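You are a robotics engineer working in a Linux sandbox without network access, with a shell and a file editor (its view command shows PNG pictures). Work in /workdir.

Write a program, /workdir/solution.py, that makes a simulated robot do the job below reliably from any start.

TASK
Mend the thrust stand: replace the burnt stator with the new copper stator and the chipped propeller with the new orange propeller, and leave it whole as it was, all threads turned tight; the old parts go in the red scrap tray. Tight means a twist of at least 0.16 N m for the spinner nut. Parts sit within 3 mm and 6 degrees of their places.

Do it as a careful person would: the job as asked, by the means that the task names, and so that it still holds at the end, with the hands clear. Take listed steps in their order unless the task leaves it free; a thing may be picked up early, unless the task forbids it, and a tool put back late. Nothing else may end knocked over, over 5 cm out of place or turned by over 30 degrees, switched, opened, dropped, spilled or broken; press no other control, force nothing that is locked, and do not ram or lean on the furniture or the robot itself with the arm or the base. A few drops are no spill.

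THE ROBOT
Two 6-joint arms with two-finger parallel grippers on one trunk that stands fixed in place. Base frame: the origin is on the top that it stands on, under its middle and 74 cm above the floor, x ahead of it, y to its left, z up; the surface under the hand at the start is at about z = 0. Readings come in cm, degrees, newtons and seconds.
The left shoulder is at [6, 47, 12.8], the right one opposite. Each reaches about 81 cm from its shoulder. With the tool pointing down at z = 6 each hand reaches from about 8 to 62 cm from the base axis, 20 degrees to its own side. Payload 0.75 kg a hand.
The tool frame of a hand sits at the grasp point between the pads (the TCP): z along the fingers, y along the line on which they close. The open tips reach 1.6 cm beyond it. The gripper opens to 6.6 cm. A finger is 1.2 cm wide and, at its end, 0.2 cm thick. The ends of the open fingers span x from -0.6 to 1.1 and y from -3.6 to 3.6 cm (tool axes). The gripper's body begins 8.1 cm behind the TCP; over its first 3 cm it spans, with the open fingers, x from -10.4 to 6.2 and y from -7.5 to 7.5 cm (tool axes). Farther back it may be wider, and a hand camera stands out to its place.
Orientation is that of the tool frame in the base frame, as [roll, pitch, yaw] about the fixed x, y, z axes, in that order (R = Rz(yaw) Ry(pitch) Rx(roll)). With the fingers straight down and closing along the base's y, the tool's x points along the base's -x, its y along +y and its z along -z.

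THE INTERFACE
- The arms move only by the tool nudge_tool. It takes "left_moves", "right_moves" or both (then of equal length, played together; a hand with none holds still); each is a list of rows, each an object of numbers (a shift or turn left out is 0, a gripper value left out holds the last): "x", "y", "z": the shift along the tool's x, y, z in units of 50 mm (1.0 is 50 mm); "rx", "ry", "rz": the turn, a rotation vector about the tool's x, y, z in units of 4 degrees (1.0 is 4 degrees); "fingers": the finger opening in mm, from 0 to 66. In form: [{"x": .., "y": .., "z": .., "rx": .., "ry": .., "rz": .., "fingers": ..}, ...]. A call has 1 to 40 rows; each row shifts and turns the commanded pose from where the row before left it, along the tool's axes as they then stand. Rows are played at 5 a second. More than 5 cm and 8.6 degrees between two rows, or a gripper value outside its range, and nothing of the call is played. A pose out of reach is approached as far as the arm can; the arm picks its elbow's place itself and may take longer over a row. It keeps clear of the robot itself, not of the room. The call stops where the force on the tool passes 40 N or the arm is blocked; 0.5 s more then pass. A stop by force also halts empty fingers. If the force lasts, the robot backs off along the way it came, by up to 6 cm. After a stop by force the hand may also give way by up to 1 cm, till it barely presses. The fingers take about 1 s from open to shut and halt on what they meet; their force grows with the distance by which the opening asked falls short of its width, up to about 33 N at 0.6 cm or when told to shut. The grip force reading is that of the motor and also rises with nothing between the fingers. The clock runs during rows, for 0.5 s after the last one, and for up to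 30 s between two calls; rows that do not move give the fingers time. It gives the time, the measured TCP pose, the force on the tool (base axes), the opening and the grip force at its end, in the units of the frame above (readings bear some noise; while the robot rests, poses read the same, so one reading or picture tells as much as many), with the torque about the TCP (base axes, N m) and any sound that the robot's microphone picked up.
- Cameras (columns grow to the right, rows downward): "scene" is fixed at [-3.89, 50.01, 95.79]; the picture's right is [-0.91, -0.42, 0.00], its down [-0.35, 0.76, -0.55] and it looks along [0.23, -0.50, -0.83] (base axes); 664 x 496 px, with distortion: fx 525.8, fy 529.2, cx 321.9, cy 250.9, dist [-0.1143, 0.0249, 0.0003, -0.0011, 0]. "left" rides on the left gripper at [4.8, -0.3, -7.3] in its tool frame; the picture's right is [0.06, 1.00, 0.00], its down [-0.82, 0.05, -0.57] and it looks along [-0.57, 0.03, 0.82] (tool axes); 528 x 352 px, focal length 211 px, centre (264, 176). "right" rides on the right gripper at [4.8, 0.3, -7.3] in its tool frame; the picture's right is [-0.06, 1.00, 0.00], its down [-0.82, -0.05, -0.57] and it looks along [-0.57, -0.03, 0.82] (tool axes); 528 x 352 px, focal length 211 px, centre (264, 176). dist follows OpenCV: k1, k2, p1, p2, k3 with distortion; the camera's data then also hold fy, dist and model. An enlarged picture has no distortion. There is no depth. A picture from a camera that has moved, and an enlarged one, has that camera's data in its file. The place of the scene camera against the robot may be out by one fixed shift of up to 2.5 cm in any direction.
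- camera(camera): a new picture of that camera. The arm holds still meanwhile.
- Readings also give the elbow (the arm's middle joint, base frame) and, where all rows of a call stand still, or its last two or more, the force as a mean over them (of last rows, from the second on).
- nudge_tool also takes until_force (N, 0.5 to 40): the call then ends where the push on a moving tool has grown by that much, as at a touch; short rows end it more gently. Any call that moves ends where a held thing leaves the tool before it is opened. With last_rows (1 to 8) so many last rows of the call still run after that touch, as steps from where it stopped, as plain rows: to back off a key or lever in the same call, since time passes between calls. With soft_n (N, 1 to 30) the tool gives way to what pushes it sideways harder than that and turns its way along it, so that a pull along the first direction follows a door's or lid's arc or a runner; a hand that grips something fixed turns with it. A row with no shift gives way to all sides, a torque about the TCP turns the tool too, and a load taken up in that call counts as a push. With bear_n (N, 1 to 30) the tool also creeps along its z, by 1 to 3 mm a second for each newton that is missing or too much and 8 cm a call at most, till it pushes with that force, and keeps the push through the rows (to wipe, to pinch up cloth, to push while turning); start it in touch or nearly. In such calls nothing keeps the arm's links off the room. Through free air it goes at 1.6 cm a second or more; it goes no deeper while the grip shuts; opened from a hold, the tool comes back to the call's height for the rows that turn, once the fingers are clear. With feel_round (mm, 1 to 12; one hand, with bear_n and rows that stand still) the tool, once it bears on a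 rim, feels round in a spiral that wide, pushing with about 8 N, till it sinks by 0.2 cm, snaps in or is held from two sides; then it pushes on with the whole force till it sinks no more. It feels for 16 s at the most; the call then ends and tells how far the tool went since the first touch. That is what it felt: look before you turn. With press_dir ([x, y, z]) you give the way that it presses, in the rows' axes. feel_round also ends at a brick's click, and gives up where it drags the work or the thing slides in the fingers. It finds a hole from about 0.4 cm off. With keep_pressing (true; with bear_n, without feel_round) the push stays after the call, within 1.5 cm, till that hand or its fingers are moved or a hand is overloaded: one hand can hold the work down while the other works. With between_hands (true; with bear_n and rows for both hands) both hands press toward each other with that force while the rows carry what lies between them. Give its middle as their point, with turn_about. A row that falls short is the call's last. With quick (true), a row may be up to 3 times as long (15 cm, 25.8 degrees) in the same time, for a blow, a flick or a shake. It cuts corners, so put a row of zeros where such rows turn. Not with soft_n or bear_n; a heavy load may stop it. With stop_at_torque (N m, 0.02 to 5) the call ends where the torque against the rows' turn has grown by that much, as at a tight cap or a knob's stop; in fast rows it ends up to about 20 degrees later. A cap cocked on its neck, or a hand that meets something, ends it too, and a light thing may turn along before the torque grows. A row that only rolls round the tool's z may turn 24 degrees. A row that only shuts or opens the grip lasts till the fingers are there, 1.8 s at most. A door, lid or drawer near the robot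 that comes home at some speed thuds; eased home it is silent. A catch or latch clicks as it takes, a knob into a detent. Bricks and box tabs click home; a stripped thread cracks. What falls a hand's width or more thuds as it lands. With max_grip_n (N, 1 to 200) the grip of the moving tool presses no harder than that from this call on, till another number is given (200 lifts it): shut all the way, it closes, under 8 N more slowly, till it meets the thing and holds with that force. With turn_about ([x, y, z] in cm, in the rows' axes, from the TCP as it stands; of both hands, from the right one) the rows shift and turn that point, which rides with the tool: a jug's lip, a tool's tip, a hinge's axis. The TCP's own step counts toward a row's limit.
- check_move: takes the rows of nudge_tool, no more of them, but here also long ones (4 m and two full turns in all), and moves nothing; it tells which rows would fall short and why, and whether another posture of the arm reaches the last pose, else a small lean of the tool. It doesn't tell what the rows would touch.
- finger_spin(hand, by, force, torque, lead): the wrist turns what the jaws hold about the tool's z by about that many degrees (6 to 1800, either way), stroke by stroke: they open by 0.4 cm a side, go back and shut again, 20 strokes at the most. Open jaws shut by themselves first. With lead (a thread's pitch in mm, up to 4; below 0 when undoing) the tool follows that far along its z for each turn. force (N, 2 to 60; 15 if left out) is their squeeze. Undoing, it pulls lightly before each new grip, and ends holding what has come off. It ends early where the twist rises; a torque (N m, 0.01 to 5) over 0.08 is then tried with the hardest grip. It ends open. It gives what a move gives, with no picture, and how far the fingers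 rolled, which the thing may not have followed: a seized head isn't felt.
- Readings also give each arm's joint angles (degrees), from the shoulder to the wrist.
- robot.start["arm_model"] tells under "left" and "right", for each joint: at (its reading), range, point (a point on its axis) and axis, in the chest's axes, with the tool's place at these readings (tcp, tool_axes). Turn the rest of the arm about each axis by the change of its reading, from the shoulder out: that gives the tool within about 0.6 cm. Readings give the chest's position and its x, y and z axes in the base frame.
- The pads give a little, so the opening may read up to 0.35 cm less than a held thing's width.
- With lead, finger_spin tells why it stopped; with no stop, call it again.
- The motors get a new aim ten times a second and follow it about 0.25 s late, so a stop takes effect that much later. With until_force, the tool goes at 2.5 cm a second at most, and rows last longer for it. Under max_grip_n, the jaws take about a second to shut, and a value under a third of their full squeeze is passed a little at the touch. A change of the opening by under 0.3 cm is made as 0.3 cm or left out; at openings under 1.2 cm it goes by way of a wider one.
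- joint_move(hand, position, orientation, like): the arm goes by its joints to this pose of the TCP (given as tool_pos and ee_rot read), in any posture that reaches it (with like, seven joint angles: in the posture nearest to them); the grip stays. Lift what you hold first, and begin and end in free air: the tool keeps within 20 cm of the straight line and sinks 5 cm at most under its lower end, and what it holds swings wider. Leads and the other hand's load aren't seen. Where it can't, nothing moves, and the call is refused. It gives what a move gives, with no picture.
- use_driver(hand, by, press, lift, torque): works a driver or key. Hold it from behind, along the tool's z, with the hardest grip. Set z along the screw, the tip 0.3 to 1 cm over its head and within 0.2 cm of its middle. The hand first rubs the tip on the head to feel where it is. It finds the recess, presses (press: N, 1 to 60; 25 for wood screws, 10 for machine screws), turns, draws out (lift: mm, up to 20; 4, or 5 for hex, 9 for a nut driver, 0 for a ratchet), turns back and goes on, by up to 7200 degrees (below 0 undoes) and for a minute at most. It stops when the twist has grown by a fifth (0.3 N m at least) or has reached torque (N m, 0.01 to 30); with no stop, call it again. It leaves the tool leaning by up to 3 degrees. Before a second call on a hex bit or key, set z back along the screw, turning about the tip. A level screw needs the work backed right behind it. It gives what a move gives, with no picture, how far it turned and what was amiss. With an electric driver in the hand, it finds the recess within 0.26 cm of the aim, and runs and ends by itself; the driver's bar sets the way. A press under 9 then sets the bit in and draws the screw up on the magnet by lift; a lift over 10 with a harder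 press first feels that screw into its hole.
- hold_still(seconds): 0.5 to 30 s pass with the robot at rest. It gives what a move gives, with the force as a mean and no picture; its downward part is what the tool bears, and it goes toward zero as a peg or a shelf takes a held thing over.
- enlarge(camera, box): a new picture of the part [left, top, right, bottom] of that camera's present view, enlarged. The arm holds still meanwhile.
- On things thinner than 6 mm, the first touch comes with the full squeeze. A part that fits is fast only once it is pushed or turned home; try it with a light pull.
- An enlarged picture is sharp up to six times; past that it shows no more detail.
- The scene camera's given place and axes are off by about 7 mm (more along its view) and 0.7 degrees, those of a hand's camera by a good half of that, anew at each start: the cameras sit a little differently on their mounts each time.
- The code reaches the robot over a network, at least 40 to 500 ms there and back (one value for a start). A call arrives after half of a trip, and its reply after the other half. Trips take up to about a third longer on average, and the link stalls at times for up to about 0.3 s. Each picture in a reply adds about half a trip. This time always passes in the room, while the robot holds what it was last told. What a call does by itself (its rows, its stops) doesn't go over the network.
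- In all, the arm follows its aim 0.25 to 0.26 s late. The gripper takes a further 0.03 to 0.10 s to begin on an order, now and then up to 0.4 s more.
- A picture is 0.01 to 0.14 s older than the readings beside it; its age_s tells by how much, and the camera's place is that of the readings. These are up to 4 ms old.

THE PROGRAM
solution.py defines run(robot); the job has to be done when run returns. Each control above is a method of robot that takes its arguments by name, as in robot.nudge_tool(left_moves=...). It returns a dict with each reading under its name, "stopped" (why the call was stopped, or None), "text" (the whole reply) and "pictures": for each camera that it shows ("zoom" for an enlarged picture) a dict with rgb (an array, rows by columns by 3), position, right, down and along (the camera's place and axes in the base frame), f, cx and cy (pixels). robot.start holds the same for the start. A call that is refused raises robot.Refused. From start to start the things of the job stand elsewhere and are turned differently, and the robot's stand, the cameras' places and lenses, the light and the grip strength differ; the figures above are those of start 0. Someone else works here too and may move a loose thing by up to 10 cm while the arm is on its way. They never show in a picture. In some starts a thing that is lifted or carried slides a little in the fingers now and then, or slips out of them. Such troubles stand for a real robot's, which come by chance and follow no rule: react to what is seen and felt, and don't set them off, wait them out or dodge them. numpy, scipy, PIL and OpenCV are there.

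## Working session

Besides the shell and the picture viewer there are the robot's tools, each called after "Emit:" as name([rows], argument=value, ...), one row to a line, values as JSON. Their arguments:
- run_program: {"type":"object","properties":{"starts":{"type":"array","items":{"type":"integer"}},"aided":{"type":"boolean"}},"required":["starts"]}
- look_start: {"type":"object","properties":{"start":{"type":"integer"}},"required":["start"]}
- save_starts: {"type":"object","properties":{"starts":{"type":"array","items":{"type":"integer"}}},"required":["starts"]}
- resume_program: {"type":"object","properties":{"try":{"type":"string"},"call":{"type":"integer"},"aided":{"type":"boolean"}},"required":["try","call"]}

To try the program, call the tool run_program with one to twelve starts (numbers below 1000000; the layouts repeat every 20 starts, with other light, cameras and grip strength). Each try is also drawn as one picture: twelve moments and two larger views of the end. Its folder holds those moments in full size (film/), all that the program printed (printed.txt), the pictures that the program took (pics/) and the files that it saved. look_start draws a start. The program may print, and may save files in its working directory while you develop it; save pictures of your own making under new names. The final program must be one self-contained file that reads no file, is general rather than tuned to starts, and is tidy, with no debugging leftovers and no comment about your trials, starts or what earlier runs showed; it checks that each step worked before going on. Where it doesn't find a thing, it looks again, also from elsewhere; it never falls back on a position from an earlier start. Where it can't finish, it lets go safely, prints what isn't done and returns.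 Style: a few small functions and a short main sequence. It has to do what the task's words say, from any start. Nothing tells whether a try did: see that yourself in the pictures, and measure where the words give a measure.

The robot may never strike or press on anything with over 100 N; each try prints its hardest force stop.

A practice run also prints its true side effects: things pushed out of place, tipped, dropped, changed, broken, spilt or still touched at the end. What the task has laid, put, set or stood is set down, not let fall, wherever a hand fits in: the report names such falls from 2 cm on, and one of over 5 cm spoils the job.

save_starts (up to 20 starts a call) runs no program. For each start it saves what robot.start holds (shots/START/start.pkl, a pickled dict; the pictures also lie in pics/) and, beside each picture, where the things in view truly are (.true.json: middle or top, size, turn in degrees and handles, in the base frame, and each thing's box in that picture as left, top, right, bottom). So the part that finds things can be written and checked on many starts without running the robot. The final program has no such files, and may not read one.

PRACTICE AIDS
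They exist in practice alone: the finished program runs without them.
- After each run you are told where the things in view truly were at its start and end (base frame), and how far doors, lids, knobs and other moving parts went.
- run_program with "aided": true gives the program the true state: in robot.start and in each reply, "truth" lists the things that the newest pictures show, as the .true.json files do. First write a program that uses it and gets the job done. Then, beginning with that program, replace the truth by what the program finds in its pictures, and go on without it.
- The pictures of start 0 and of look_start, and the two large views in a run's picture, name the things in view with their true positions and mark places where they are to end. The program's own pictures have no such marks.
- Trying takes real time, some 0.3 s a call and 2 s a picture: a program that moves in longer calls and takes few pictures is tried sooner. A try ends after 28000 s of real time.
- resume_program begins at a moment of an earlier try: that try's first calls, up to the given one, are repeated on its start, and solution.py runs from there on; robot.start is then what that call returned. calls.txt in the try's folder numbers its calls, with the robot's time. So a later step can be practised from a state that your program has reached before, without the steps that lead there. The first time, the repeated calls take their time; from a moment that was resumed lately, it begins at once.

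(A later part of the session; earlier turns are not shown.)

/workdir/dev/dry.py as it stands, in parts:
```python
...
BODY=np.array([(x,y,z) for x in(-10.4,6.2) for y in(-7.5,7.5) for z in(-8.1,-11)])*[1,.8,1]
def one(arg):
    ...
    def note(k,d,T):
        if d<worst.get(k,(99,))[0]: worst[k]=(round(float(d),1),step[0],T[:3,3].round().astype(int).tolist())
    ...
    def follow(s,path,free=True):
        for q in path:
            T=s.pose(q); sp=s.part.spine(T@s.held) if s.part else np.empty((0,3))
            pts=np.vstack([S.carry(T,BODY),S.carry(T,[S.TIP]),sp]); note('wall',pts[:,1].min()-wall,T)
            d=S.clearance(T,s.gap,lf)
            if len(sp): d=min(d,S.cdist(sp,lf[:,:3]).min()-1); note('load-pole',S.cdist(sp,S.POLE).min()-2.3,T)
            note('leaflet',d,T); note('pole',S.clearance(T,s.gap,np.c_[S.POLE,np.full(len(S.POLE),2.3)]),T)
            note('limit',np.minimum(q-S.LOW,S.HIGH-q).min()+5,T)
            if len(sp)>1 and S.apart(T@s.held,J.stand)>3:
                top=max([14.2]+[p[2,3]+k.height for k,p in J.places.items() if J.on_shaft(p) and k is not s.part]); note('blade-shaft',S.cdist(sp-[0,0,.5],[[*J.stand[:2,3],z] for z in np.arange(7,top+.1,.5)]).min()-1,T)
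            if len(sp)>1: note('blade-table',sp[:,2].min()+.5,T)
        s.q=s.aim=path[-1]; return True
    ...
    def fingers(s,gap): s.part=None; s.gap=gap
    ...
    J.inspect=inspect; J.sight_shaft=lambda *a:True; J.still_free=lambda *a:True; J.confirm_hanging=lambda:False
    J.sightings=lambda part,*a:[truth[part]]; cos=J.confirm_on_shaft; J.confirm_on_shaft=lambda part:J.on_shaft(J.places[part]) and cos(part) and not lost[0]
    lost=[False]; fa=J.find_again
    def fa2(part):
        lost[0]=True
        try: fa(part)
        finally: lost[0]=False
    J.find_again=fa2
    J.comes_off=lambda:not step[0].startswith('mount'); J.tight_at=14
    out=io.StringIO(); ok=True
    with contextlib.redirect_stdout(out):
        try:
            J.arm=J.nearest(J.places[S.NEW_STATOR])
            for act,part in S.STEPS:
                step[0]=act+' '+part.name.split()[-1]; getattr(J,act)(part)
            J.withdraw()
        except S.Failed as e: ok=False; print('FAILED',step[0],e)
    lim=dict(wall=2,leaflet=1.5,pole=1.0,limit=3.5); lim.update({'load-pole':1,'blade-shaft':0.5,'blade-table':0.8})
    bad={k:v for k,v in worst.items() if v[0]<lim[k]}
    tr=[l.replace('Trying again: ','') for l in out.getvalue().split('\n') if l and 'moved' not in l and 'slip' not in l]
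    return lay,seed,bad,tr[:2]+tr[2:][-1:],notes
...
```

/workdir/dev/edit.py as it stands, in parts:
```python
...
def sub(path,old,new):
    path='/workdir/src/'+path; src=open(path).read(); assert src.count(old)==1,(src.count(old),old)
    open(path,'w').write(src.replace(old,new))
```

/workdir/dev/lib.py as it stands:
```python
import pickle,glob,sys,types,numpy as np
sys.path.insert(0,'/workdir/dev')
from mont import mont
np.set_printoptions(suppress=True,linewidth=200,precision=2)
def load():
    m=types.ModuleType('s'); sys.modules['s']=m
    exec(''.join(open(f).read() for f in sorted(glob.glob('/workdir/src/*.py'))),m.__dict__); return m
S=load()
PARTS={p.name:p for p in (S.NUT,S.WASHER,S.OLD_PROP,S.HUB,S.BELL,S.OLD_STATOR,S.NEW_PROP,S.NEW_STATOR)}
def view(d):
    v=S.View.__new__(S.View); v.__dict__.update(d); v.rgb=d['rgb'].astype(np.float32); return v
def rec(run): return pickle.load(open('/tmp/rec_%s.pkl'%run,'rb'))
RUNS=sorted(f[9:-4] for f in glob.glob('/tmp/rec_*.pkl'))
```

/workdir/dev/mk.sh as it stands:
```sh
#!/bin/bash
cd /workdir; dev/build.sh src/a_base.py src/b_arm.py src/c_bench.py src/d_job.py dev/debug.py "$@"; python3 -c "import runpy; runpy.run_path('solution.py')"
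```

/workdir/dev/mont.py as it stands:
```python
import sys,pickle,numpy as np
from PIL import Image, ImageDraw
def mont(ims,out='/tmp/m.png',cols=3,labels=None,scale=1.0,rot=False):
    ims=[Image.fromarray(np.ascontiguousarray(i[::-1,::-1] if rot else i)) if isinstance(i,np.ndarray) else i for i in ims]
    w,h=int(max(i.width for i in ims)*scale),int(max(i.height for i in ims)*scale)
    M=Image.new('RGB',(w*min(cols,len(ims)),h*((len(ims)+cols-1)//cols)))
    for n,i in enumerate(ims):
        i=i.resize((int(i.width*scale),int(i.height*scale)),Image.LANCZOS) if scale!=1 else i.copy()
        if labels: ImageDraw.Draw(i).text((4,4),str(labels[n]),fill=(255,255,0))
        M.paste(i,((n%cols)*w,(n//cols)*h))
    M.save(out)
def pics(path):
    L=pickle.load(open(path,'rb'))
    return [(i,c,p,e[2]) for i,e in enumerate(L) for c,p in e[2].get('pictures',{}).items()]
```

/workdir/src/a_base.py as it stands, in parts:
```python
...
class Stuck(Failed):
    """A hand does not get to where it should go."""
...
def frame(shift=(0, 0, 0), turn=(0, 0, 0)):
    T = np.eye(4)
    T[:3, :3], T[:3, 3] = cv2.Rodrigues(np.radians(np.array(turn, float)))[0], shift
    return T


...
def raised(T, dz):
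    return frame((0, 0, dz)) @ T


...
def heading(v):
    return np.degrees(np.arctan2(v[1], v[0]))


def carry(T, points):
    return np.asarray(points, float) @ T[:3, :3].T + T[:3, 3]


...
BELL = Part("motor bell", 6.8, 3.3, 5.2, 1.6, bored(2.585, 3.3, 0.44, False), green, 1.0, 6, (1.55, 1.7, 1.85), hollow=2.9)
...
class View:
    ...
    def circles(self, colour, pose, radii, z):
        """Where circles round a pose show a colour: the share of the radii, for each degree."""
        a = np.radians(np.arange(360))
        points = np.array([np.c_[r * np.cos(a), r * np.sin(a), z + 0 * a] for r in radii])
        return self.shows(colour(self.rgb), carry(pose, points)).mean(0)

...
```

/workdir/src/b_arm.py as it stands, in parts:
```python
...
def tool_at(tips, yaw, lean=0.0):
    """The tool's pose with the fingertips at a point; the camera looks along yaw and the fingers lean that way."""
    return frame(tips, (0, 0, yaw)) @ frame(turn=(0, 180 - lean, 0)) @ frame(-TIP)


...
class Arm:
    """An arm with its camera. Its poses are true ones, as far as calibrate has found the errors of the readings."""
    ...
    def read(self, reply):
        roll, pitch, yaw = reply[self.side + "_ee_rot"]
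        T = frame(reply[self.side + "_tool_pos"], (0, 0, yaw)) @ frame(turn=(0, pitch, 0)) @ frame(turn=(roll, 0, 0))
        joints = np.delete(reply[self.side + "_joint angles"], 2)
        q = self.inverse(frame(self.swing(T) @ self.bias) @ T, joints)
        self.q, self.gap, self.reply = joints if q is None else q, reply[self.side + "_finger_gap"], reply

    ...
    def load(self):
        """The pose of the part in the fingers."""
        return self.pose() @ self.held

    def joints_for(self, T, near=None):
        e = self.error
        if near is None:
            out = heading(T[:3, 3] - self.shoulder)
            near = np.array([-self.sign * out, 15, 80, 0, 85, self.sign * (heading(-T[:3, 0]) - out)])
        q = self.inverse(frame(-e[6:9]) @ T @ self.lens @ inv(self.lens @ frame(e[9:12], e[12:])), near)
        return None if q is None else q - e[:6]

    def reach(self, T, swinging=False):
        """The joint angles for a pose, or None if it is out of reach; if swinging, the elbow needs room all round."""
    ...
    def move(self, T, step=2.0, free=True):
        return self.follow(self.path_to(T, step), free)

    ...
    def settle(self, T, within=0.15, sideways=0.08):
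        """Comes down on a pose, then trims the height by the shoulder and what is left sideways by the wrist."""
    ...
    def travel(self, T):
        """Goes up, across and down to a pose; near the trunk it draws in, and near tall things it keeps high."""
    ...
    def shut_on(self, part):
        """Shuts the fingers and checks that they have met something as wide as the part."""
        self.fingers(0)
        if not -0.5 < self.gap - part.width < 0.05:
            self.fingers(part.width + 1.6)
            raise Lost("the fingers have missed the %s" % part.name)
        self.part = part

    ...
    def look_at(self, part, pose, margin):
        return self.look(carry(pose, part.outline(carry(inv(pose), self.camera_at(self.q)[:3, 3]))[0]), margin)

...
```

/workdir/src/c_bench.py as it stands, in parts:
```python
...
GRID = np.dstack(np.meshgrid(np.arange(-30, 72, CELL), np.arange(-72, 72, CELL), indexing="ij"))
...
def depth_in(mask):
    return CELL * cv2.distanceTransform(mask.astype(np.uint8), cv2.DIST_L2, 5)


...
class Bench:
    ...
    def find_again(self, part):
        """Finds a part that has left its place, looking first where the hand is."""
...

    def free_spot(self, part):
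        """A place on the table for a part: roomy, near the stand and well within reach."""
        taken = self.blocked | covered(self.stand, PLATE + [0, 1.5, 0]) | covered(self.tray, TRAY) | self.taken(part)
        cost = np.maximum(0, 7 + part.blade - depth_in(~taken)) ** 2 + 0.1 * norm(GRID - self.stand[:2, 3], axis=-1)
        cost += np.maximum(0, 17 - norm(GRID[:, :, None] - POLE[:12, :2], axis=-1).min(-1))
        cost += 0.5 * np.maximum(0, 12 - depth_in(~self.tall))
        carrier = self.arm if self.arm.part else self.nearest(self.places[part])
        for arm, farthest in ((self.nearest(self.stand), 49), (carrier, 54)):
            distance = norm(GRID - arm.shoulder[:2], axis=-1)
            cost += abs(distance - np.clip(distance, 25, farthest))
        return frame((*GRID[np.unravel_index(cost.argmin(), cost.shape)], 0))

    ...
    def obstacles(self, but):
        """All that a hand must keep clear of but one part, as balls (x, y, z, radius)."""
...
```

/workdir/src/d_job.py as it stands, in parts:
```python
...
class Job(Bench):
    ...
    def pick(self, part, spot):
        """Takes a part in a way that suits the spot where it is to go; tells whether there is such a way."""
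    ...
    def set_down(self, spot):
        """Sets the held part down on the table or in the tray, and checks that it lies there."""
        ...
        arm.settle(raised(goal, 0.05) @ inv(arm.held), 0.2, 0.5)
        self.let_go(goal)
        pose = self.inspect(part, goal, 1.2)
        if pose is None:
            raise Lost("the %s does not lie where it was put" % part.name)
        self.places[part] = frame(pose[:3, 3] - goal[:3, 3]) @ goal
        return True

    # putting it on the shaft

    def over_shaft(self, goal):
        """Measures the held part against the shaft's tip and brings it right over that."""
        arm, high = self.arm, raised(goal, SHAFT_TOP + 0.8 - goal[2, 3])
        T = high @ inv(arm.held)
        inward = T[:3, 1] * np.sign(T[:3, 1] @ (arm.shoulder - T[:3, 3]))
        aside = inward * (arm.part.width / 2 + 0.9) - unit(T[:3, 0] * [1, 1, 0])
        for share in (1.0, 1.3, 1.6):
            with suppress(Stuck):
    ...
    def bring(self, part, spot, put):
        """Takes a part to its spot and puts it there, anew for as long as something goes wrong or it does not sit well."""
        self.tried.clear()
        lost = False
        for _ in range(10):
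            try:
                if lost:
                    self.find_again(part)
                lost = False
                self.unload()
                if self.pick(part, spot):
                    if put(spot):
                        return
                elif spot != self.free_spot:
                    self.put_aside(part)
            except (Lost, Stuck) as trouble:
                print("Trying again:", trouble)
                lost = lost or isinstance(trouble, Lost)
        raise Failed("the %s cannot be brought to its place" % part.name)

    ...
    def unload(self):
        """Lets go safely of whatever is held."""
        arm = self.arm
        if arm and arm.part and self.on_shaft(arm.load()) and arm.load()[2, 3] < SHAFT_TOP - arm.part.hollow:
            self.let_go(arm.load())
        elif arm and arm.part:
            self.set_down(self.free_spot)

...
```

```bash
cd /workdir && python3 - <<'E'
import pickle,cv2,numpy as np
L=pickle.load(open('runs/025_start165/log.pkl','rb'))
ims=[L[i][2]['pictures']['zoom']['rgb'] for i in (251,274,278,287)]
cv2.imwrite('/tmp/m.png',np.vstack([np.hstack(ims[:2]),np.hstack(ims[2:])])[...,::-1])
E
sleep 500; cat /tmp/dry.txt
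```

```text
0 0 {} ['FAILED mount nut the spinner nut does not come off'] []
1 0 {} ['FAILED mount nut the spinner nut does not come off'] []
2 0 {} ['FAILED mount nut the spinner nut does not come off'] []
3 0 {} ['FAILED mount nut the spinner nut does not come off'] []
4 0 {} ['FAILED mount nut the spinner nut does not come off'] []
5 0 {} ['FAILED mount nut the spinner nut does not come off'] []
6 0 {} ['FAILED mount nut the spinner nut does not come off'] []
7 0 {} ['FAILED mount nut the spinner nut does not come off'] []
8 0 {} ['FAILED mount nut the spinner nut does not come off'] []
9 0 {} ['FAILED mount nut the spinner nut does not come off'] []
10 0 {} ['FAILED mount nut the spinner nut does not come off'] []
11 0 {} ['FAILED mount nut the spinner nut does not come off'] []
12 0 {'limit': (3.2, 'mount nut', [34, 1, 20])} ['FAILED mount nut the spinner nut does not come off'] []
13 0 {} ['FAILED mount nut the spinner nut does not come off'] []
14 0 {} ['FAILED mount nut the spinner nut does not come off'] []
15 0 {} ['FAILED mount nut the spinner nut does not come off'] []
16 0 {} ['FAILED mount nut the spinner nut does not come off'] []
17 0 {} ['FAILED mount nut the spinner nut does not come off'] []
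18 0 {} ['FAILED mount nut the spinner nut does not come off'] []
19 0 {} ['FAILED mount nut the spinner nut does not come off'] []
0 1 {} ['FAILED mount nut the spinner nut does not come off'] []
1 1 {} ['FAILED mount nut the spinner nut does not come off'] ['stator->[ 49 -40]', 'propeller->[ 21 -28]', 'nut->[13 -7]']
2 1 {} ['FAILED mount nut the spinner nut does not come off'] ['propeller->[ 23 -33]']
3 1 {} ['FAILED mount nut the spinner nut does not come off'] ['bell->[ 9 19]', 'hub->[18  3]', 'propeller->[ 27 -15]', 'washer->[20 22]']
4 1 {} ['FAILED mount nut the spinner nut does not come off'] ['propeller->[ -5 -20]', 'washer->[ 27 -39]']
5 1 {} ['FAILED mount nut the spinner nut does not come off'] ['stator->[ 15 -31]', 'washer->[ 10 -24]']
6 1 {'pole': (0.5, 'mount bell', [5, 13, 20])} ['FAILED mount nut the spinner nut does not come off'] ['bell->[ 5 13]', 'washer->[17 -4]', 'nut->[10 17]']
7 1 {} ['FAILED mount nut the spinner nut does not come off'] ['stator->[ 15 -19]', 'washer->[ 19 -17]', 'nut->[21 -1]']
8 1 {} ['FAILED mount nut the spinner nut does not come off'] ['bell->[ 46 -29]', 'hub->[ 40 -26]', 'washer->[ 24 -17]', 'nut->[23  2]']
9 1 {'wall': (1.9, 'mount propeller', [36, -55, 20])} ['FAILED mount nut the spinner nut does not come off'] ['propeller->[ 35 -55]', 'washer->[ 17 -25]']
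10 1 {} ['FAILED mount nut the spinner nut does not come off'] ['stator->[ 8 -9]', 'nut->[ 38 -24]']
11 1 {} ['FAILED mount nut the spinner nut does not come off'] ['stator->[ 12 -21]', 'hub->[ 1 24]', 'propeller->[13 -1]']
12 1 {'limit': (3.2, 'mount nut', [34, 1, 20])} ['FAILED mount nut the spinner nut does not come off'] ['washer->[20 16]', 'hub->[16 20]']
13 1 {} ['FAILED mount nut the spinner nut does not come off'] ['stator->[ 41 -28]', 'washer->[14 13]']
14 1 {} ['FAILED mount nut the spinner nut does not come off'] ['stator->[ 28 -25]', 'washer->[14 -4]']
15 1 {} ['FAILED mount nut the spinner nut does not come off'] ['washer->[ 21 -25]', 'nut->[ 27 -31]']
16 1 {} ['FAILED mount nut the spinner nut does not come off'] ['stator->[43 -3]', 'propeller->[ 30 -25]']
```

View /tmp/m.png

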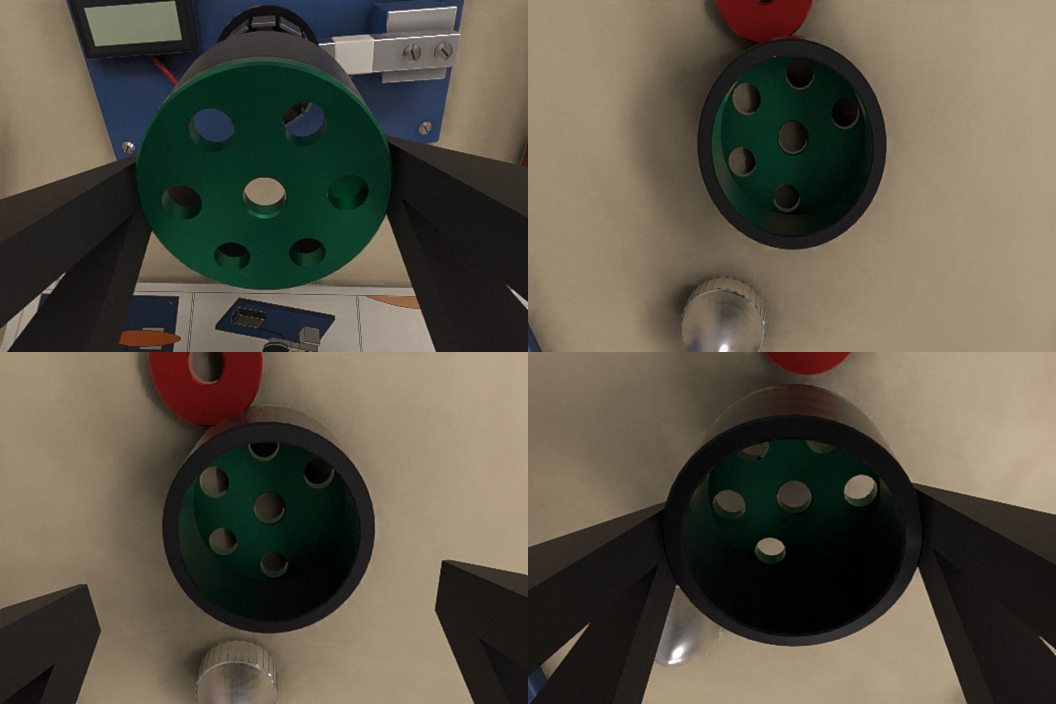

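```bash
cd /workdir && python3 - <<'E'
import sys; sys.path.insert(0,'dev')
from edit import *
sub('d_job.py','''    # putting it on the shaft
''','''    def overturned(self):
        """Looks whether the bell, where it has just been found on the table, shows its dark rim in place of its cap."""
        pose = self.places[BELL]
        return pose[2, 3] < 3 and self.arm.look_at(BELL, pose, 0.5).circles(green, pose, [2.4], BELL.height).mean() < 0.3

    def turn_over(self):
        """Takes the bell to a free spot and turns it over there, in two quarter turns with a new grip between them."""
        if self.pick(BELL, self.free_spot):
            self.set_down(self.free_spot)
        arm, pose, balls = self.arm, self.places[BELL], self.obstacles(BELL)
        standing, lying, clear = BELL.height / 2, BELL.width / 2, 4.3  # heights of its middle
        hand = lambda yaw, lean, z: tool_at(carry(pose, (0, 0, z)), yaw, lean) @ frame((0, 0, 0.5))
        strain = lambda yaw: sum(self.strain(arm, BELL, pose, inv(pose) @ hand(yaw, lean, standing), balls) for lean in (50, -40))
        yaw = min(range(0, 360, 15), key=strain)
        if strain(yaw) > 12:
            raise Stuck("there is no room to turn the motor bell over")
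        arm.travel(hand(yaw, 0, 6))
        for before, after, upright_at in ((standing, lying, 50), (lying, standing, -40)):
            arm.move(hand(yaw, 50, clear), 1.0)
            arm.settle(hand(yaw, 50, before), 0.2, 0.2)
            arm.held = inv(hand(yaw, upright_at, standing)) @ pose
            arm.shut_on(BELL)
            for lean in (50, -40):
                arm.move(hand(yaw, lean, clear), 1.0)
            arm.settle(hand(yaw, -40, after + 0.05), 0.2, 0.5)
            arm.fingers(6.6)
        arm.move(hand(yaw, 0, 6), 1.0)

    # putting it on the shaft
''')
sub('d_job.py','''                if lost:
                    self.find_again(part)
                lost = False
                self.unload()
''','''                self.unload()
                if lost:
                    self.find_again(part)
                    if part is BELL and self.overturned():
                        self.turn_over()
                        continue
                lost = False
''')
s=open('dev/dry.py').read()
s=s.replace("J.tight_at=14","J.grip_nut0=J.grip_nut\n    def gn(g,a):\n        r=J.grip_nut0(g,a); return S.raised(r,13.2-r[2,3])\n    J.grip_nut=gn; J.overturned=lambda:False")
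s=s.replace("getattr(J,act)(part)\n","getattr(J,act)(part)\n                if FLIP and part is S.BELL:\n                    step[0]='flip'; J.turn_over(); raise StopIteration\n")
s=s.replace("        except S.Failed as e","        except StopIteration: pass\n        except S.Failed as e").replace("BODY=","import os; FLIP=os.environ.get('FLIP')\nBODY=")
s=s.replace("note('leaflet',d,T);","note('table',S.carry(T,BODY/[1,.8,1])[:,2].min(),T); note('leaflet',d,T);").replace("lim=dict(","lim=dict(table=1.2,")
open('dev/dry.py','w').write(s)
E
sleep 400; sed "s/'FAILED mount nut the spinner nut does not come off'//" /tmp/dry.txt | grep -v "{} \[\]"; wc -l /tmp/dry.txt
```

```text
12 0 {'limit': (3.2, 'mount nut', [34, 1, 20])} [] []
6 1 {'pole': (0.5, 'mount bell', [5, 13, 20])} [] ['bell->[ 5 13]', 'washer->[17 -4]', 'nut->[10 17]']
9 1 {'wall': (1.9, 'mount propeller', [36, -55, 20])} [] ['propeller->[ 35 -55]', 'washer->[ 17 -25]']
12 1 {'limit': (3.2, 'mount nut', [34, 1, 20])} [] ['washer->[20 16]', 'hub->[16 20]']
3 2 {'leaflet': (0.7, 'mount bell', [42, -2, 4])} [] ['bell->[42 -2]', 'propeller->[ 36 -14]', 'washer->[28 26]']
12 2 {'limit': (3.2, 'mount nut', [34, 1, 20])} [] ['washer->[24 17]']
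3 3 {'pole': (-0.2, 'mount nut', [9, 6, 3])} [] ['hub->[19  0]', 'nut->[9 6]']
68 /tmp/dry.txt
```

```bash
cd /workdir && pkill -f dry.py; time FLIP=1 timeout 570 python3 dev/dry.py 0 1
```

```text
0 0 {} ['FAILED flip there is no room to turn the motor bell over'] []
1 0 {} ['FAILED flip there is no room to turn the motor bell over'] []
2 0 {'leaflet': (0.0, 'flip', [47, 25, 3])} [] []
3 0 {} ['FAILED flip there is no room to turn the motor bell over'] []
4 0 {} ['FAILED flip there is no room to turn the motor bell over'] []
5 0 {'pole': (-2.3, 'flip', [2, -19, 5])} [] []
6 0 {'pole': (-2.3, 'flip', [6, 18, 6])} [] []
9 0 {} ['FAILED flip there is no room to turn the motor bell over'] []
10 0 {} ['FAILED flip there is no room to turn the motor bell over'] []
11 0 {} ['FAILED flip there is no room to turn the motor bell over'] []
12 0 {} ['FAILED flip there is no room to turn the motor bell over'] []
13 0 {} ['FAILED flip there is no room to turn the motor bell over'] []
14 0 {'pole': (-2.3, 'flip', [6, -18, 6])} [] []
15 0 {} ['FAILED flip there is no room to turn the motor bell over'] []
16 0 {} ['FAILED flip there is no room to turn the motor bell over'] []
17 0 {'pole': (-2.3, 'flip', [33, -28, 4])} [] []
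18 0 {} ['FAILED flip there is no room to turn the motor bell over'] []
20 runs
real	1m16.074s
user	2m23.239s
sys	0m4.450s
```

```bash
cd /workdir && cat > /tmp/t.py <<'E'
import pickle,sys; sys.path.insert(0,'dev')
from lib import *
st=pickle.load(open('/tmp/state_05.pkl','rb'))
class R: start=st['start']
a=S.Arm(R(),'right'); a.edge=63
for r in range(24,56,3):
    p=a.shoulder*[1,1,0]+[r*.7071,r*.7071,1.7]
    s=''
    for lean in (60,55,50,-30,-35,-40):
        T=S.tool_at(p,45,lean)@S.frame((0,0,.5)); q=a.joints_for(T)
        s+=' | %3d %s'%(lean,'none' if q is None else '%s%4.0f%4.0f%4.0f'%(' ' if a.reach(T) is not None else '!',q[1],q[2],q[4]))
    print(r,s)
E
python3 /tmp/t.py
```

```text
24  |  60 !   3-180 -63 |  55 ! -10 178 -43 |  50 ! -18 175 -28 | -30    14 120  77 | -35    17 116  81 | -40    21 113  86
27  |  60 !   3 174 -58 |  55 !  -5 172 -42 |  50 ! -11 170 -29 | -30    18 112  79 | -35    22 109  84 | -40    25 106  89
30  |  60 !   4 169 -53 |  55 !  -2 167 -40 |  50 !  -6 164 -28 | -30    23 105  82 | -35    26 101  88 | -40    30  98  93
33  |  60 !   6 163 -49 |  55 !   2 161 -37 |  50 !  -2 158 -26 | -30    27  97  86 | -35    31  93  91 | -40    34  89  97
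36  |  60 !   9 157 -46 |  55 !   5 155 -35 |  50 !   2 152 -25 | -30    32  89  90 | -35    36  84  95 | -40    39  80 101
39  |  60 !  11 151 -42 |  55 !   8 149 -32 |  50 !   6 146 -22 | -30    37  79  94 | -35    41  74 100 | -40    45  69 106
42  |  60 !  14 145 -39 |  55 !  11 143 -29 |  50 !  10 140 -20 | -30    43  68  99 | -35    47  62 106 | -40    52  56 112
45  |  60 !  17 139 -35 |  55 !  15 136 -26 |  50 !  13 134 -17 | -30    50  55 105 | -35    55  47 113 | -40    61  38 121
48  |  60 !  20 132 -32 |  55 !  18 130 -23 |  50 !  17 127 -14 | -30    60  36 114 | -35 none | -40 none
51  |  60 !  23 126 -29 |  55 !  22 123 -20 |  50 !  21 120 -11 | -30 none | -35 none | -40 none
54  |  60 !  26 119 -25 |  55 !  25 116 -16 |  50 !  24 113  -8 | -30 none | -35 none | -40 none
```

```bash
cd /workdir && python3 - <<'E'
import sys; sys.path.insert(0,'dev')
from edit import *
sub('c_bench.py','def free_spot(self, part):','def free_spot(self, part, room=7):')
sub('c_bench.py','np.maximum(0, 7 + part.blade - depth_in(~taken))','np.maximum(0, room + part.blade - depth_in(~taken))')
sub('c_bench.py','np.maximum(0, 17 - norm(GRID','np.maximum(0, room + 10 - norm(GRID')
sub('c_bench.py','np.maximum(0, 12 - depth_in(~self.tall))','np.maximum(0, room + 5 - depth_in(~self.tall))')
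sub('d_job.py','''        if self.pick(BELL, self.free_spot):
            self.set_down(self.free_spot)
''','''        roomy_spot = lambda part: self.free_spot(part, 16)
        if self.pick(BELL, roomy_spot):
            self.set_down(roomy_spot)
''')
sub('d_job.py','''balls) for lean in (50, -40))
        yaw = min(range(0, 360, 15), key=strain)
        if strain(yaw) > 12:''','''balls) for lean in (50, 25, 0, -40))
        yaw = min(range(0, 360, 15), key=strain)
        print(pose[:2,3], yaw - heading(pose[:3,3]-arm.shoulder), strain(yaw), arm.side)
        if strain(yaw) > 20:''')
E
time FLIP=1 timeout 570 python3 dev/dry.py 0 1 | cut -c1-200
```

```text
0 0 {} ['[ 42. -49.] 273.16308650235254 7.780628263165162 right'] []
1 0 {'wall': (-2.3, 'flip', [52, -50, 2])} ['[ 51.5 -49. ] 302.5054072158979 8.341033462204146 right'] []
2 0 {'leaflet': (0.0, 'flip', [56, 35, 6])} ['[56.5 35. ] 88.35619091452635 14.638450354813038 left'] []
3 0 {'pole': (-2.3, 'flip', [3, 22, 5])} ['[ 3. 22.] 276.7975831993361 7.655808811673996 left'] []
4 0 {'wall': (-3.8, 'flip', [33, -58, 2]), 'leaflet': (0.0, 'flip', [33, -57, 5])} ['[ 33. -57.] 320.3790991673543 10.735987302604958 right'] []
5 0 {'wall': (1.0, 'flip', [39, -51, 5])} ['[ 39.  -50.5] 291.0523714613889 7.6732392349847585 right'] []
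6 0 {'leaflet': (0.0, 'flip', [61, 42, 6]), 'limit': (1.0, 'flip', [61, 42, 5])} ['[61.  42.5] 94.66706956430403 16.04267584520643 left'] []
7 0 {} ['[ 52. -46.] 283.72946041501814 8.159957277009095 right'] []
8 0 {} ['[ 47.  -43.5] 85.12191025173618 7.97402051031883 right'] []
9 0 {'wall': (-4.0, 'flip', [28, -58, 5]), 'leaflet': (0.0, 'flip', [29, -57, 5])} ['[ 28.5 -57. ] 293.9624889745782 14.092887570501333 right'] []
10 0 {'wall': (-1.0, 'flip', [38, -55, 5])} ['[ 38.5 -54. ] 282.15857154047904 7.67446295845136 right'] []
11 0 {} ['[71.5 37.5] 8.235393851470839 inf left', 'FAILED flip there is no room to turn the motor bell over'] []
12 0 {'pole': (-2.3, 'flip', [7, 21, 5])} ['[ 7.5 21. ] 251.6335393365702 7.411348939810942 left'] []
13 0 {'leaflet': (0.0, 'flip', [59, 41, 5])} ['[59.  41.5] 275.9127787156306 15.021740903163108 left'] []
14 0 {} ['[ 36.  -44.5] 265.23635830927384 7.558645773309188 right'] []
15 0 {'leaflet': (0.0, 'flip', [56, -44, 5])} ['[ 56.  -44.5] 297.1261643086055 14.070276603114886 right'] []
16 0 {} ['[ 38.5 -42. ] 261.2392704530102 7.6620035694005875 right'] []
17 0 {} ['[ 39. -41.] 259.6783476660383 7.686226277436812 right'] []
18 0 {} ['[ 38. -47.] 269.9820894724455 7.628230866001775 right'] []
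19 0 {} ['[ 47.  -41.5] 142.36964292613405 4.016298211047029 right'] []
20 runs
real	1m30.834s
user	2m48.151s
sys	0m4.923s
```

```bash
cd /workdir; ls; ls dev src; wc -l src/*.py; cat dev/mk.sh; cat src/a_base.py
```

```text
__pycache__
dev
out.txt
pics
runs
shots
solution.py
src
start0
dev:
an1.py
an2.py
base.py
build.sh
bundle.py
calib.py
collect.py
collect_cal.py
collect_scan.py
common.py
core_v1.py
debug.py
drop.py
drop2.py
dry.py
edit.py
exp1.py
exp2.py
exp3.py
exp4.py
fing.py
fit.py
fric.py
geo.py
grips.py
lib.py
mk.sh
mkshaft.py
mkstate.py
mont.py
o.sh
offline.py
poses.pkl
poses.py
probe.py
replay.py
seats.py
seats2.py
short.py
slips.py
slipstat.py
sweep.py
t_cal.py
t_fixz.py
t_gate.py
t_hull.py
t_over.py
t_shaft.py
t_shaft2.py
v2
v3
v5
v6
v7
vis.py
wrap.py

src:
a_base.py
b_arm.py
c_bench.py
d_job.py
  356 src/a_base.py
  301 src/b_arm.py
  369 src/c_bench.py
  312 src/d_job.py
 1338 total
#!/bin/bash
cd /workdir; dev/build.sh src/a_base.py src/b_arm.py src/c_bench.py src/d_job.py dev/debug.py "$@"; python3 -c "import runpy; runpy.run_path('solution.py')"
"""Mends the thrust stand: takes its stack apart, swaps stator and propeller, and builds it up again.

Lengths are in cm and angles in degrees. A pose is a 4 x 4 matrix; that of a part lies in the middle of its foot.
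"""
from collections import Counter
from contextlib import suppress
from dataclasses import dataclass, replace
from functools import cached_property
from itertools import islice, product
from typing import Callable

import cv2
import numpy as np
from numpy.linalg import inv, norm
from scipy.optimize import least_squares, minimize
from scipy.spatial.distance import cdist


class Failed(Exception):
    """A step cannot be done."""


class Lost(Failed):
    """A part is not where it should be."""


class Stuck(Failed):
    """A hand does not get to where it should go."""


# ---------------------------------------------------------------- geometry

def frame(shift=(0, 0, 0), turn=(0, 0, 0)):
    T = np.eye(4)
    T[:3, :3], T[:3, 3] = cv2.Rodrigues(np.radians(np.array(turn, float)))[0], shift
    return T


def turned(yaw):
    return frame(turn=(0, 0, yaw))


def raised(T, dz):
    return frame((0, 0, dz)) @ T


def turn_of(T):
    return np.degrees(cv2.Rodrigues(np.ascontiguousarray(T[:3, :3]))[0].ravel())


def heading(v):
    return np.degrees(np.arctan2(v[1], v[0]))


def carry(T, points):
    return np.asarray(points, float) @ T[:3, :3].T + T[:3, 3]


def unit(v):
    return v / (norm(v, axis=-1, keepdims=True) + 1e-9)


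def apart(A, B):
    """Distance between two poses as seen from above."""
    return norm(A[:2, 3] - B[:2, 3])


def upright(T):
    return T[2, 2] > 0.95


def angle_between(A, B):
    return norm(turn_of(A @ inv(B)))


def pose_of(position, *axes):
    u, _, vt = np.linalg.svd(np.transpose(axes))
    T = frame(position)
    T[:3, :3] = u @ vt
    return T


# ---------------------------------------------------------------- colours

def ratio(rgb, a, b):
    return np.log((rgb[..., a] + 8) / (rgb[..., b] + 8))


def blue(rgb):
    return (ratio(rgb, 2, 0) > 0.45) & (ratio(rgb, 2, 1) > 0.15)


def green(rgb):
    return (ratio(rgb, 1, 0) > 0.25) & (ratio(rgb, 1, 2) > 0.02)


def red(rgb):
    return (ratio(rgb, 0, 1) > 0.55) & (ratio(rgb, 1, 2) < 0.3)


def orange(rgb):
    return (ratio(rgb, 0, 1) > 0.25) & (ratio(rgb, 1, 2) > 0.35)


def warm(rgb):
    return (ratio(rgb, 0, 1) > 0.18) & (ratio(rgb, 0, 1) < 1)


def copper(rgb):
    return (ratio(rgb, 0, 1) > 0.27) & (ratio(rgb, 1, 2) > 0.18)


def grey(rgb):
    return (abs(ratio(rgb, 0, 1)) < 0.3) & (abs(ratio(rgb, 1, 2)) < 0.35)


def dark(rgb):
    return grey(rgb) & (rgb.max(-1) < 110)


def patches(mask, least):
    """The connected patches of a mask that have at least so many pixels."""
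    _, labels, stats, _ = cv2.connectedComponentsWithStats(mask.astype(np.uint8), connectivity=4)
    return mask & (stats[labels, cv2.CC_STAT_AREA] >= least)


def bare(rgb):
    """The pixels of a picture that show the empty table: wide, even patches of the yellowest beige in it."""
    smooth = cv2.GaussianBlur(np.log(rgb + 12), (0, 0), 1.0)
    even = np.hypot(*np.gradient(smooth, axis=(0, 1))).max(-1) < 0.025
    tint, light = cv2.blur(np.dstack([ratio(rgb, 0, 1), ratio(rgb, 1, 2)]), (5, 5)), rgb.max(-1)
    beige = even & grey(rgb) & (light > 80) & (tint.sum(-1) > 0.05)
    if beige.sum() < 1000:
        return np.zeros_like(beige)
    beige &= abs(tint.sum(-1) - np.percentile(tint[beige].sum(-1), 80)) < 0.06
    alike = (norm(tint - np.median(tint[beige], axis=0), axis=-1) < 0.1) & (light > 0.5 * np.median(light[beige]))
    return patches(even & alike, 400)


# ---------------------------------------------------------------- shapes

ALL, NEAR, FAR = (-180, 180), (-70, 70), (110, 250)  # arcs of a rim, counted from the side that faces the camera
PLATE = np.array([6.5, 10.5, 0.7])  # half width, half length and height of the stand's plate
TRAY, TRAY_FLOOR = np.array([8.5, 14.0, 3.0]), 0.4  # the same for the scrap tray, and the height of its floor
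SHAFT_TOP = 14.2
SHAFT_RIMS = [(0.29, SHAFT_TOP, ALL), (0.4, 14.0, ALL)]
TUBE_TOP, THREAD_TOP, PITCH = 9.5, 14.0, 0.125


def joined(curves):
    return [np.vstack(c) for c in zip(*curves)]


def segment(a, b, n):
    a, b = np.array(a, float), np.array(b, float)
    return np.linspace(a, b, n + 2)[1:-1], np.tile(b - a, (n, 1))


def rim_outline(rims, eye):
    """Points and tangents of rims (radius, height, arc) round the z axis, for a camera at eye."""
    curves = []
    for r, z, (first, last) in rims:
        a = np.radians(heading(eye) + np.linspace(first, last, int((last - first) / 15 * (1 + r)), endpoint=False))
        curves.append((np.c_[r * np.cos(a), r * np.sin(a), z + 0 * a], np.c_[-np.sin(a), np.cos(a), 0 * a]))
    return joined(curves)


def dome_outline(eye):
    """The far contour of the spinner nut's dome."""
    t = np.sin(np.linspace(0, 1.5, 300))
    r, z = 1.327 * (1 - t ** 1.9) ** 0.6, 1.39 + 2.01 * t
    a = np.radians(np.linspace(95, 265, 48))
    facing = np.gradient(z) * (norm(eye[:2]) * np.cos(a)[:, None] - r) - np.gradient(r) * (eye[2] - z)
    k, a = (facing > 0).argmax(1), a + np.radians(heading(eye))
    points = np.c_[r[k] * np.cos(a), r[k] * np.sin(a), z[k]]
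    return points, np.gradient(points, axis=0)


def plate_outline(eye):
    corners = PLATE * [(1, 1, 1), (-1, 1, 1), (-1, -1, 1), (1, -1, 1), (1, 1, 1)]
    sides = []
    for a, b in zip(corners, corners[1:]):
        drop = [0, 0, PLATE[2] * (np.cross(b - a, eye - a)[2] < 0)]
        sides.append(segment(a - drop, b - drop, 50))
    return joined(sides)


def finger_outline(gap):
    corners = np.array([(1.09, 0.84, 0.18), (0.79, 0.18, 1.68), (0.79, 0, 1.68), (-0.19, 0, 1.65), (-1.11, 0.25, -0.85)])
    curves = []
    for s in (-1, 1):
        p = (corners + [0, gap / 2, 0]) * [1, s, 1]
        curves += [segment(*(p[i], p[i + 1])[::s], 12) for i in (0, 2, 3)]
    return joined(curves)


def bored(radius, height, bore, foot=True):
    """The rims of a chamfered disc with a hole."""
    rims = [(radius, height - 0.06, ALL), (radius - 0.06, height, NEAR), (bore, height - 0.06, ALL), (bore + 0.06, height, FAR)]
    return rims + [(radius, 0.06, NEAR)] * foot


@dataclass(eq=False)
class Part:
    name: str
    seat: float  # height of its foot on the stand
    height: float
    width: float  # where the fingers take it
    grip: float  # height of the fingertips over its foot
    rims: list
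    colour: Callable
    face: float  # a radius at which its top shows that colour
    fold: int = 0  # how often its looks repeat in a turn; 0 if it is plain
    marks: tuple = ()  # the radii at which that shows
    blade: float = 0.0  # how far it reaches along its x
    sheen: Callable = None  # the colour of its top, if light may wash that out
    hollow: float = 0.0  # how far over its foot the hole for the shaft begins
    ledges: tuple = ()  # other heights at which its foot may come to rest on the shaft
    domed: bool = False

    def outline(self, eye):
        return joined([rim_outline(self.rims, eye)] + ([dome_outline(eye)] if self.domed else []))

    @property
    def half(self):
        """Half its extent along its x and y."""
        return np.array([max(self.blade, self.width / 2), self.width / 2])

    def spine(self, pose):
        """Points along the part as it lies at a pose."""
        return carry(pose, [(x, 0, self.height) for x in np.linspace(-self.blade, self.blade, int(self.blade) * 2 + 1)])


NUT_RIMS = [(1.395, 1.37, (-80, 80)), (1.327, 1.39, (-80, 80)), (1.39, 0.05, NEAR)]
BELL_CAP = [(2.585, 3.27, ALL), (2.585, 2.85, ALL)]
NUT = Part("spinner nut", 13.2, 3.4, 2.8, 0.45, NUT_RIMS, grey, 0.3, ledges=(THREAD_TOP,), domed=True)
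WASHER = Part("red prop washer", 12.4, 0.7, 2.8, 0.2, bored(1.392, 0.7, 0.44), red, 0.9)
OLD_PROP = Part("chipped propeller", 11.3, 1.1, 2.0, 0.35, bored(0.994, 1.1, 0.44), dark, 0.75, 2, (4, 5, 6, 7, 8), 11.4, grey)
HUB = Part("knurled drive hub", 10.1, 1.2, 2.4, 0.3, bored(1.193, 1.2, 0.44), grey, 0.8)
BELL = Part("motor bell", 6.8, 3.3, 5.2, 1.6, bored(2.585, 3.3, 0.44, False), green, 1.0, 6, (1.55, 1.7, 1.85), hollow=2.9)
OLD_STATOR = Part("burnt stator", 6.6, 2.4, 4.2, 1.0, bored(1.093, 2.4, 0.745, False), dark, 1.5, 12, ledges=(TUBE_TOP,))
NEW_PROP = replace(OLD_PROP, name="new orange propeller", colour=orange, sheen=warm)
NEW_STATOR = replace(OLD_STATOR, name="new copper stator", colour=copper, marks=(1.4, 1.55, 1.7))


# ---------------------------------------------------------------- pictures

class View:
    """A picture of a hand camera, with the joint angles and the camera's pose at which it was taken."""

    def __init__(self, picture, q, pose):
        self.rgb, self.q, self.pose = picture["rgb"].astype(np.float32), q, pose
        self.f, self.centre = picture["f"], np.array([picture["cx"], picture["cy"]]) - 0.5

    @cached_property
    def table(self):
        return bare(self.rgb)

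    def project(self, points, pose=None):
        d = carry(inv(self.pose if pose is None else pose), points)
        return self.centre + self.f * d[..., :2] / np.maximum(d[..., 2:], 1e-3)

    def sample(self, uv, image=None):
        uv, image = uv.astype(np.float32), self.rgb if image is None else image.astype(np.float32)
        return cv2.remap(image, uv[..., 0], uv[..., 1], cv2.INTER_LINEAR)

    def shows(self, mask, points):
        """Whether a mask over the picture is set at these points of the room (rows by columns by 3)."""
        return self.sample(self.project(points), mask) > 0.5

    def edges(self, points, tangents, reach, test, pose):
        """The strongest edges that pass a colour test across an outline: its points, their pixels and the normals."""
        uv = self.project(points, pose)
        t = unit(self.project(points + 0.01 * tangents, pose) - uv)
        normal = np.stack([-t[:, 1], t[:, 0]], 1)
        s = np.arange(-reach - 3, reach + 3.01, 0.5)
        across = uv[:, None] + normal[:, None] * s[:, None]
        line, within = self.sample(across), self.sample(across, np.ones(self.rgb.shape[:2])) > 0.99
        inner, outer = line[:, :-12], line[:, 12:]
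        slope = ((line[:, 7:-5] - line[:, 5:-7]) * unit(outer - inner)).sum(-1)
        score = slope * (test(inner, outer) & within[:, :-12] & within[:, 12:])
        i, k = np.arange(len(uv)), np.clip(score.argmax(1), 1, score.shape[1] - 2)
        a, b, c = slope[i, k - 1], slope[i, k], slope[i, k + 1]
        ok = (score[i, k] > 8) & (b >= a) & (b >= c)
        found = uv + normal * (s[k + 6] + 0.25 * (a - c) / np.minimum(a - 2 * b + c, -1e-6))[:, None]
        return points[ok], found[ok], normal[ok]

    def misfit(self, edges, pose):
        points, found, normal = edges
        return ((self.project(points, pose) - found) * normal).sum(1)

    def fit_camera(self, pose, outline, test, spread):
        """The camera's pose that lays an outline on the picture's edges, and those edges (None if too few fit)."""
        x = np.zeros(6)
        moved = lambda x: pose @ frame(x[:3], x[3:])
        for reach in (40, 25, 12, 6, 3, 2):
            edges = self.edges(*outline(moved(x)[:3, 3]), reach, test, moved(x))
            x = least_squares(lambda x: np.r_[self.misfit(edges, moved(x)), 0.5 * x / spread], x, loss="cauchy", f_scale=reach / 4).x
        fits = len(edges[0]) >= 45 and np.median(abs(self.misfit(edges, moved(x)))) < 0.5
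        return moved(x), edges if fits else None

    def edge_field(self, sigma):
        """The edges' directions as doubled angles, each weighted by how much it stands out from its surroundings."""
        gy, gx = np.gradient(cv2.GaussianBlur(self.rgb, (0, 0), sigma) * sigma, axis=(0, 1))
        xx, yy, xy = (gx * gx).sum(-1), (gy * gy).sum(-1), (gx * gy).sum(-1)
        around = xx + yy + 2 * cv2.GaussianBlur(xx + yy, (0, 0), 2 * sigma + 2) + 6
        return (1.6 * np.dstack([xx - yy, 2 * xy]) / around[..., None]).astype(np.float32)

    def agreement(self, field, curve, pose, shifts=np.zeros((1, 3))):
        """How well an outline at a pose follows the picture's edges, for each shift of it."""
        points = carry(pose, curve[0])
        t = unit(self.project(carry(pose, curve[0] + 0.01 * unit(curve[1]))) - self.project(points))
        expected = np.c_[t[:, 1] ** 2 - t[:, 0] ** 2, -2 * t[:, 0] * t[:, 1]]
        return (self.sample(self.project(points + shifts[:, None]), field) * expected).sum(-1).mean(1)

    def locate(self, outline, pose, span, depth=0.7, tilt=0.0):
        """The pose near a guess at which an outline fits best, and a score.

        It is sought span far sideways and depth far along the line of sight; tilt is how far it may well lean."""
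        pixels = self.f / norm(pose[:3, 3] - self.pose[:3, 3])
        for step in (max(0.08 if depth else 0.03, span / 20), 0.025):
            curve = outline(carry(inv(pose), self.pose[:3, 3]))
            middle = frame(curve[0].mean(0))
            axes = np.array([pose[:3, 0], pose[:3, 1], 3 * (depth > 0) * unit((pose @ middle - self.pose)[:3, 3])])
            field, across = self.edge_field(max(0.7, 0.45 * step * pixels)), np.arange(-span, span + 0.01, step)
            shifts = np.array(list(product(across, across, np.arange(-depth / 3, depth / 3 + 0.01, step)))) @ axes
            pose = frame(shifts[self.agreement(field, curve, pose, shifts).argmax()]) @ pose
            span, depth = 2 * step, min(depth, 0.45)
        moved = lambda x: frame(0.02 * x[:3] @ axes) @ pose @ middle @ frame(turn=(*x[3:] * tilt, 0)) @ inv(middle)
        cost = lambda x: 0.002 * x[3:] @ x[3:] - self.agreement(field, curve, moved(x))[0]
        best = minimize(cost, np.zeros(5), method="Nelder-Mead", options=dict(initial_simplex=np.eye(6, 5, -1), xatol=0.05))
        return moved(best.x), -best.fun

    def hull_misfit(self, pixels, points):
        """By how many cm the convex outline of points of the room misses that of some pixels, all round."""
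        ways = np.array([np.cos(np.radians(np.arange(0, 360, 10))), np.sin(np.radians(np.arange(0, 360, 10)))])
        return ((self.project(points) @ ways).max(0) - (pixels @ ways).max(0)) * norm(points[0] - self.pose[:3, 3]) / self.f

    def circles(self, colour, pose, radii, z):
        """Where circles round a pose show a colour: the share of the radii, for each degree."""
        a = np.radians(np.arange(360))
        points = np.array([np.c_[r * np.cos(a), r * np.sin(a), z + 0 * a] for r in radii])
        return self.shows(colour(self.rgb), carry(pose, points)).mean(0)

    def twist(self, part, pose):
        """By how much a part is turned against a pose, as far as its looks tell."""
        angles = np.radians(np.arange(360))
        share = self.circles(part.colour, pose, part.marks, part.height - (0.55 if part.blade else 0.05))
        share *= np.cos(angles) ** 2 if part.blade else 1  # the fingers stand beside the blades
        return np.angle(share @ np.exp(1j * part.fold * angles), deg=True) / part.fold

    def recognise(self, part, pose, span, depth, tilt, least):
        """The pose of a part near a guess, or None unless its shape scores this at least and its colour bears it out."""
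        pose, score = self.locate(part.outline, pose, span, depth, tilt)
        coloured = self.circles(part.sheen or part.colour, pose, [part.face], part.height - 0.05).mean()
        return pose if score > least and coloured > 0.25 else None
```

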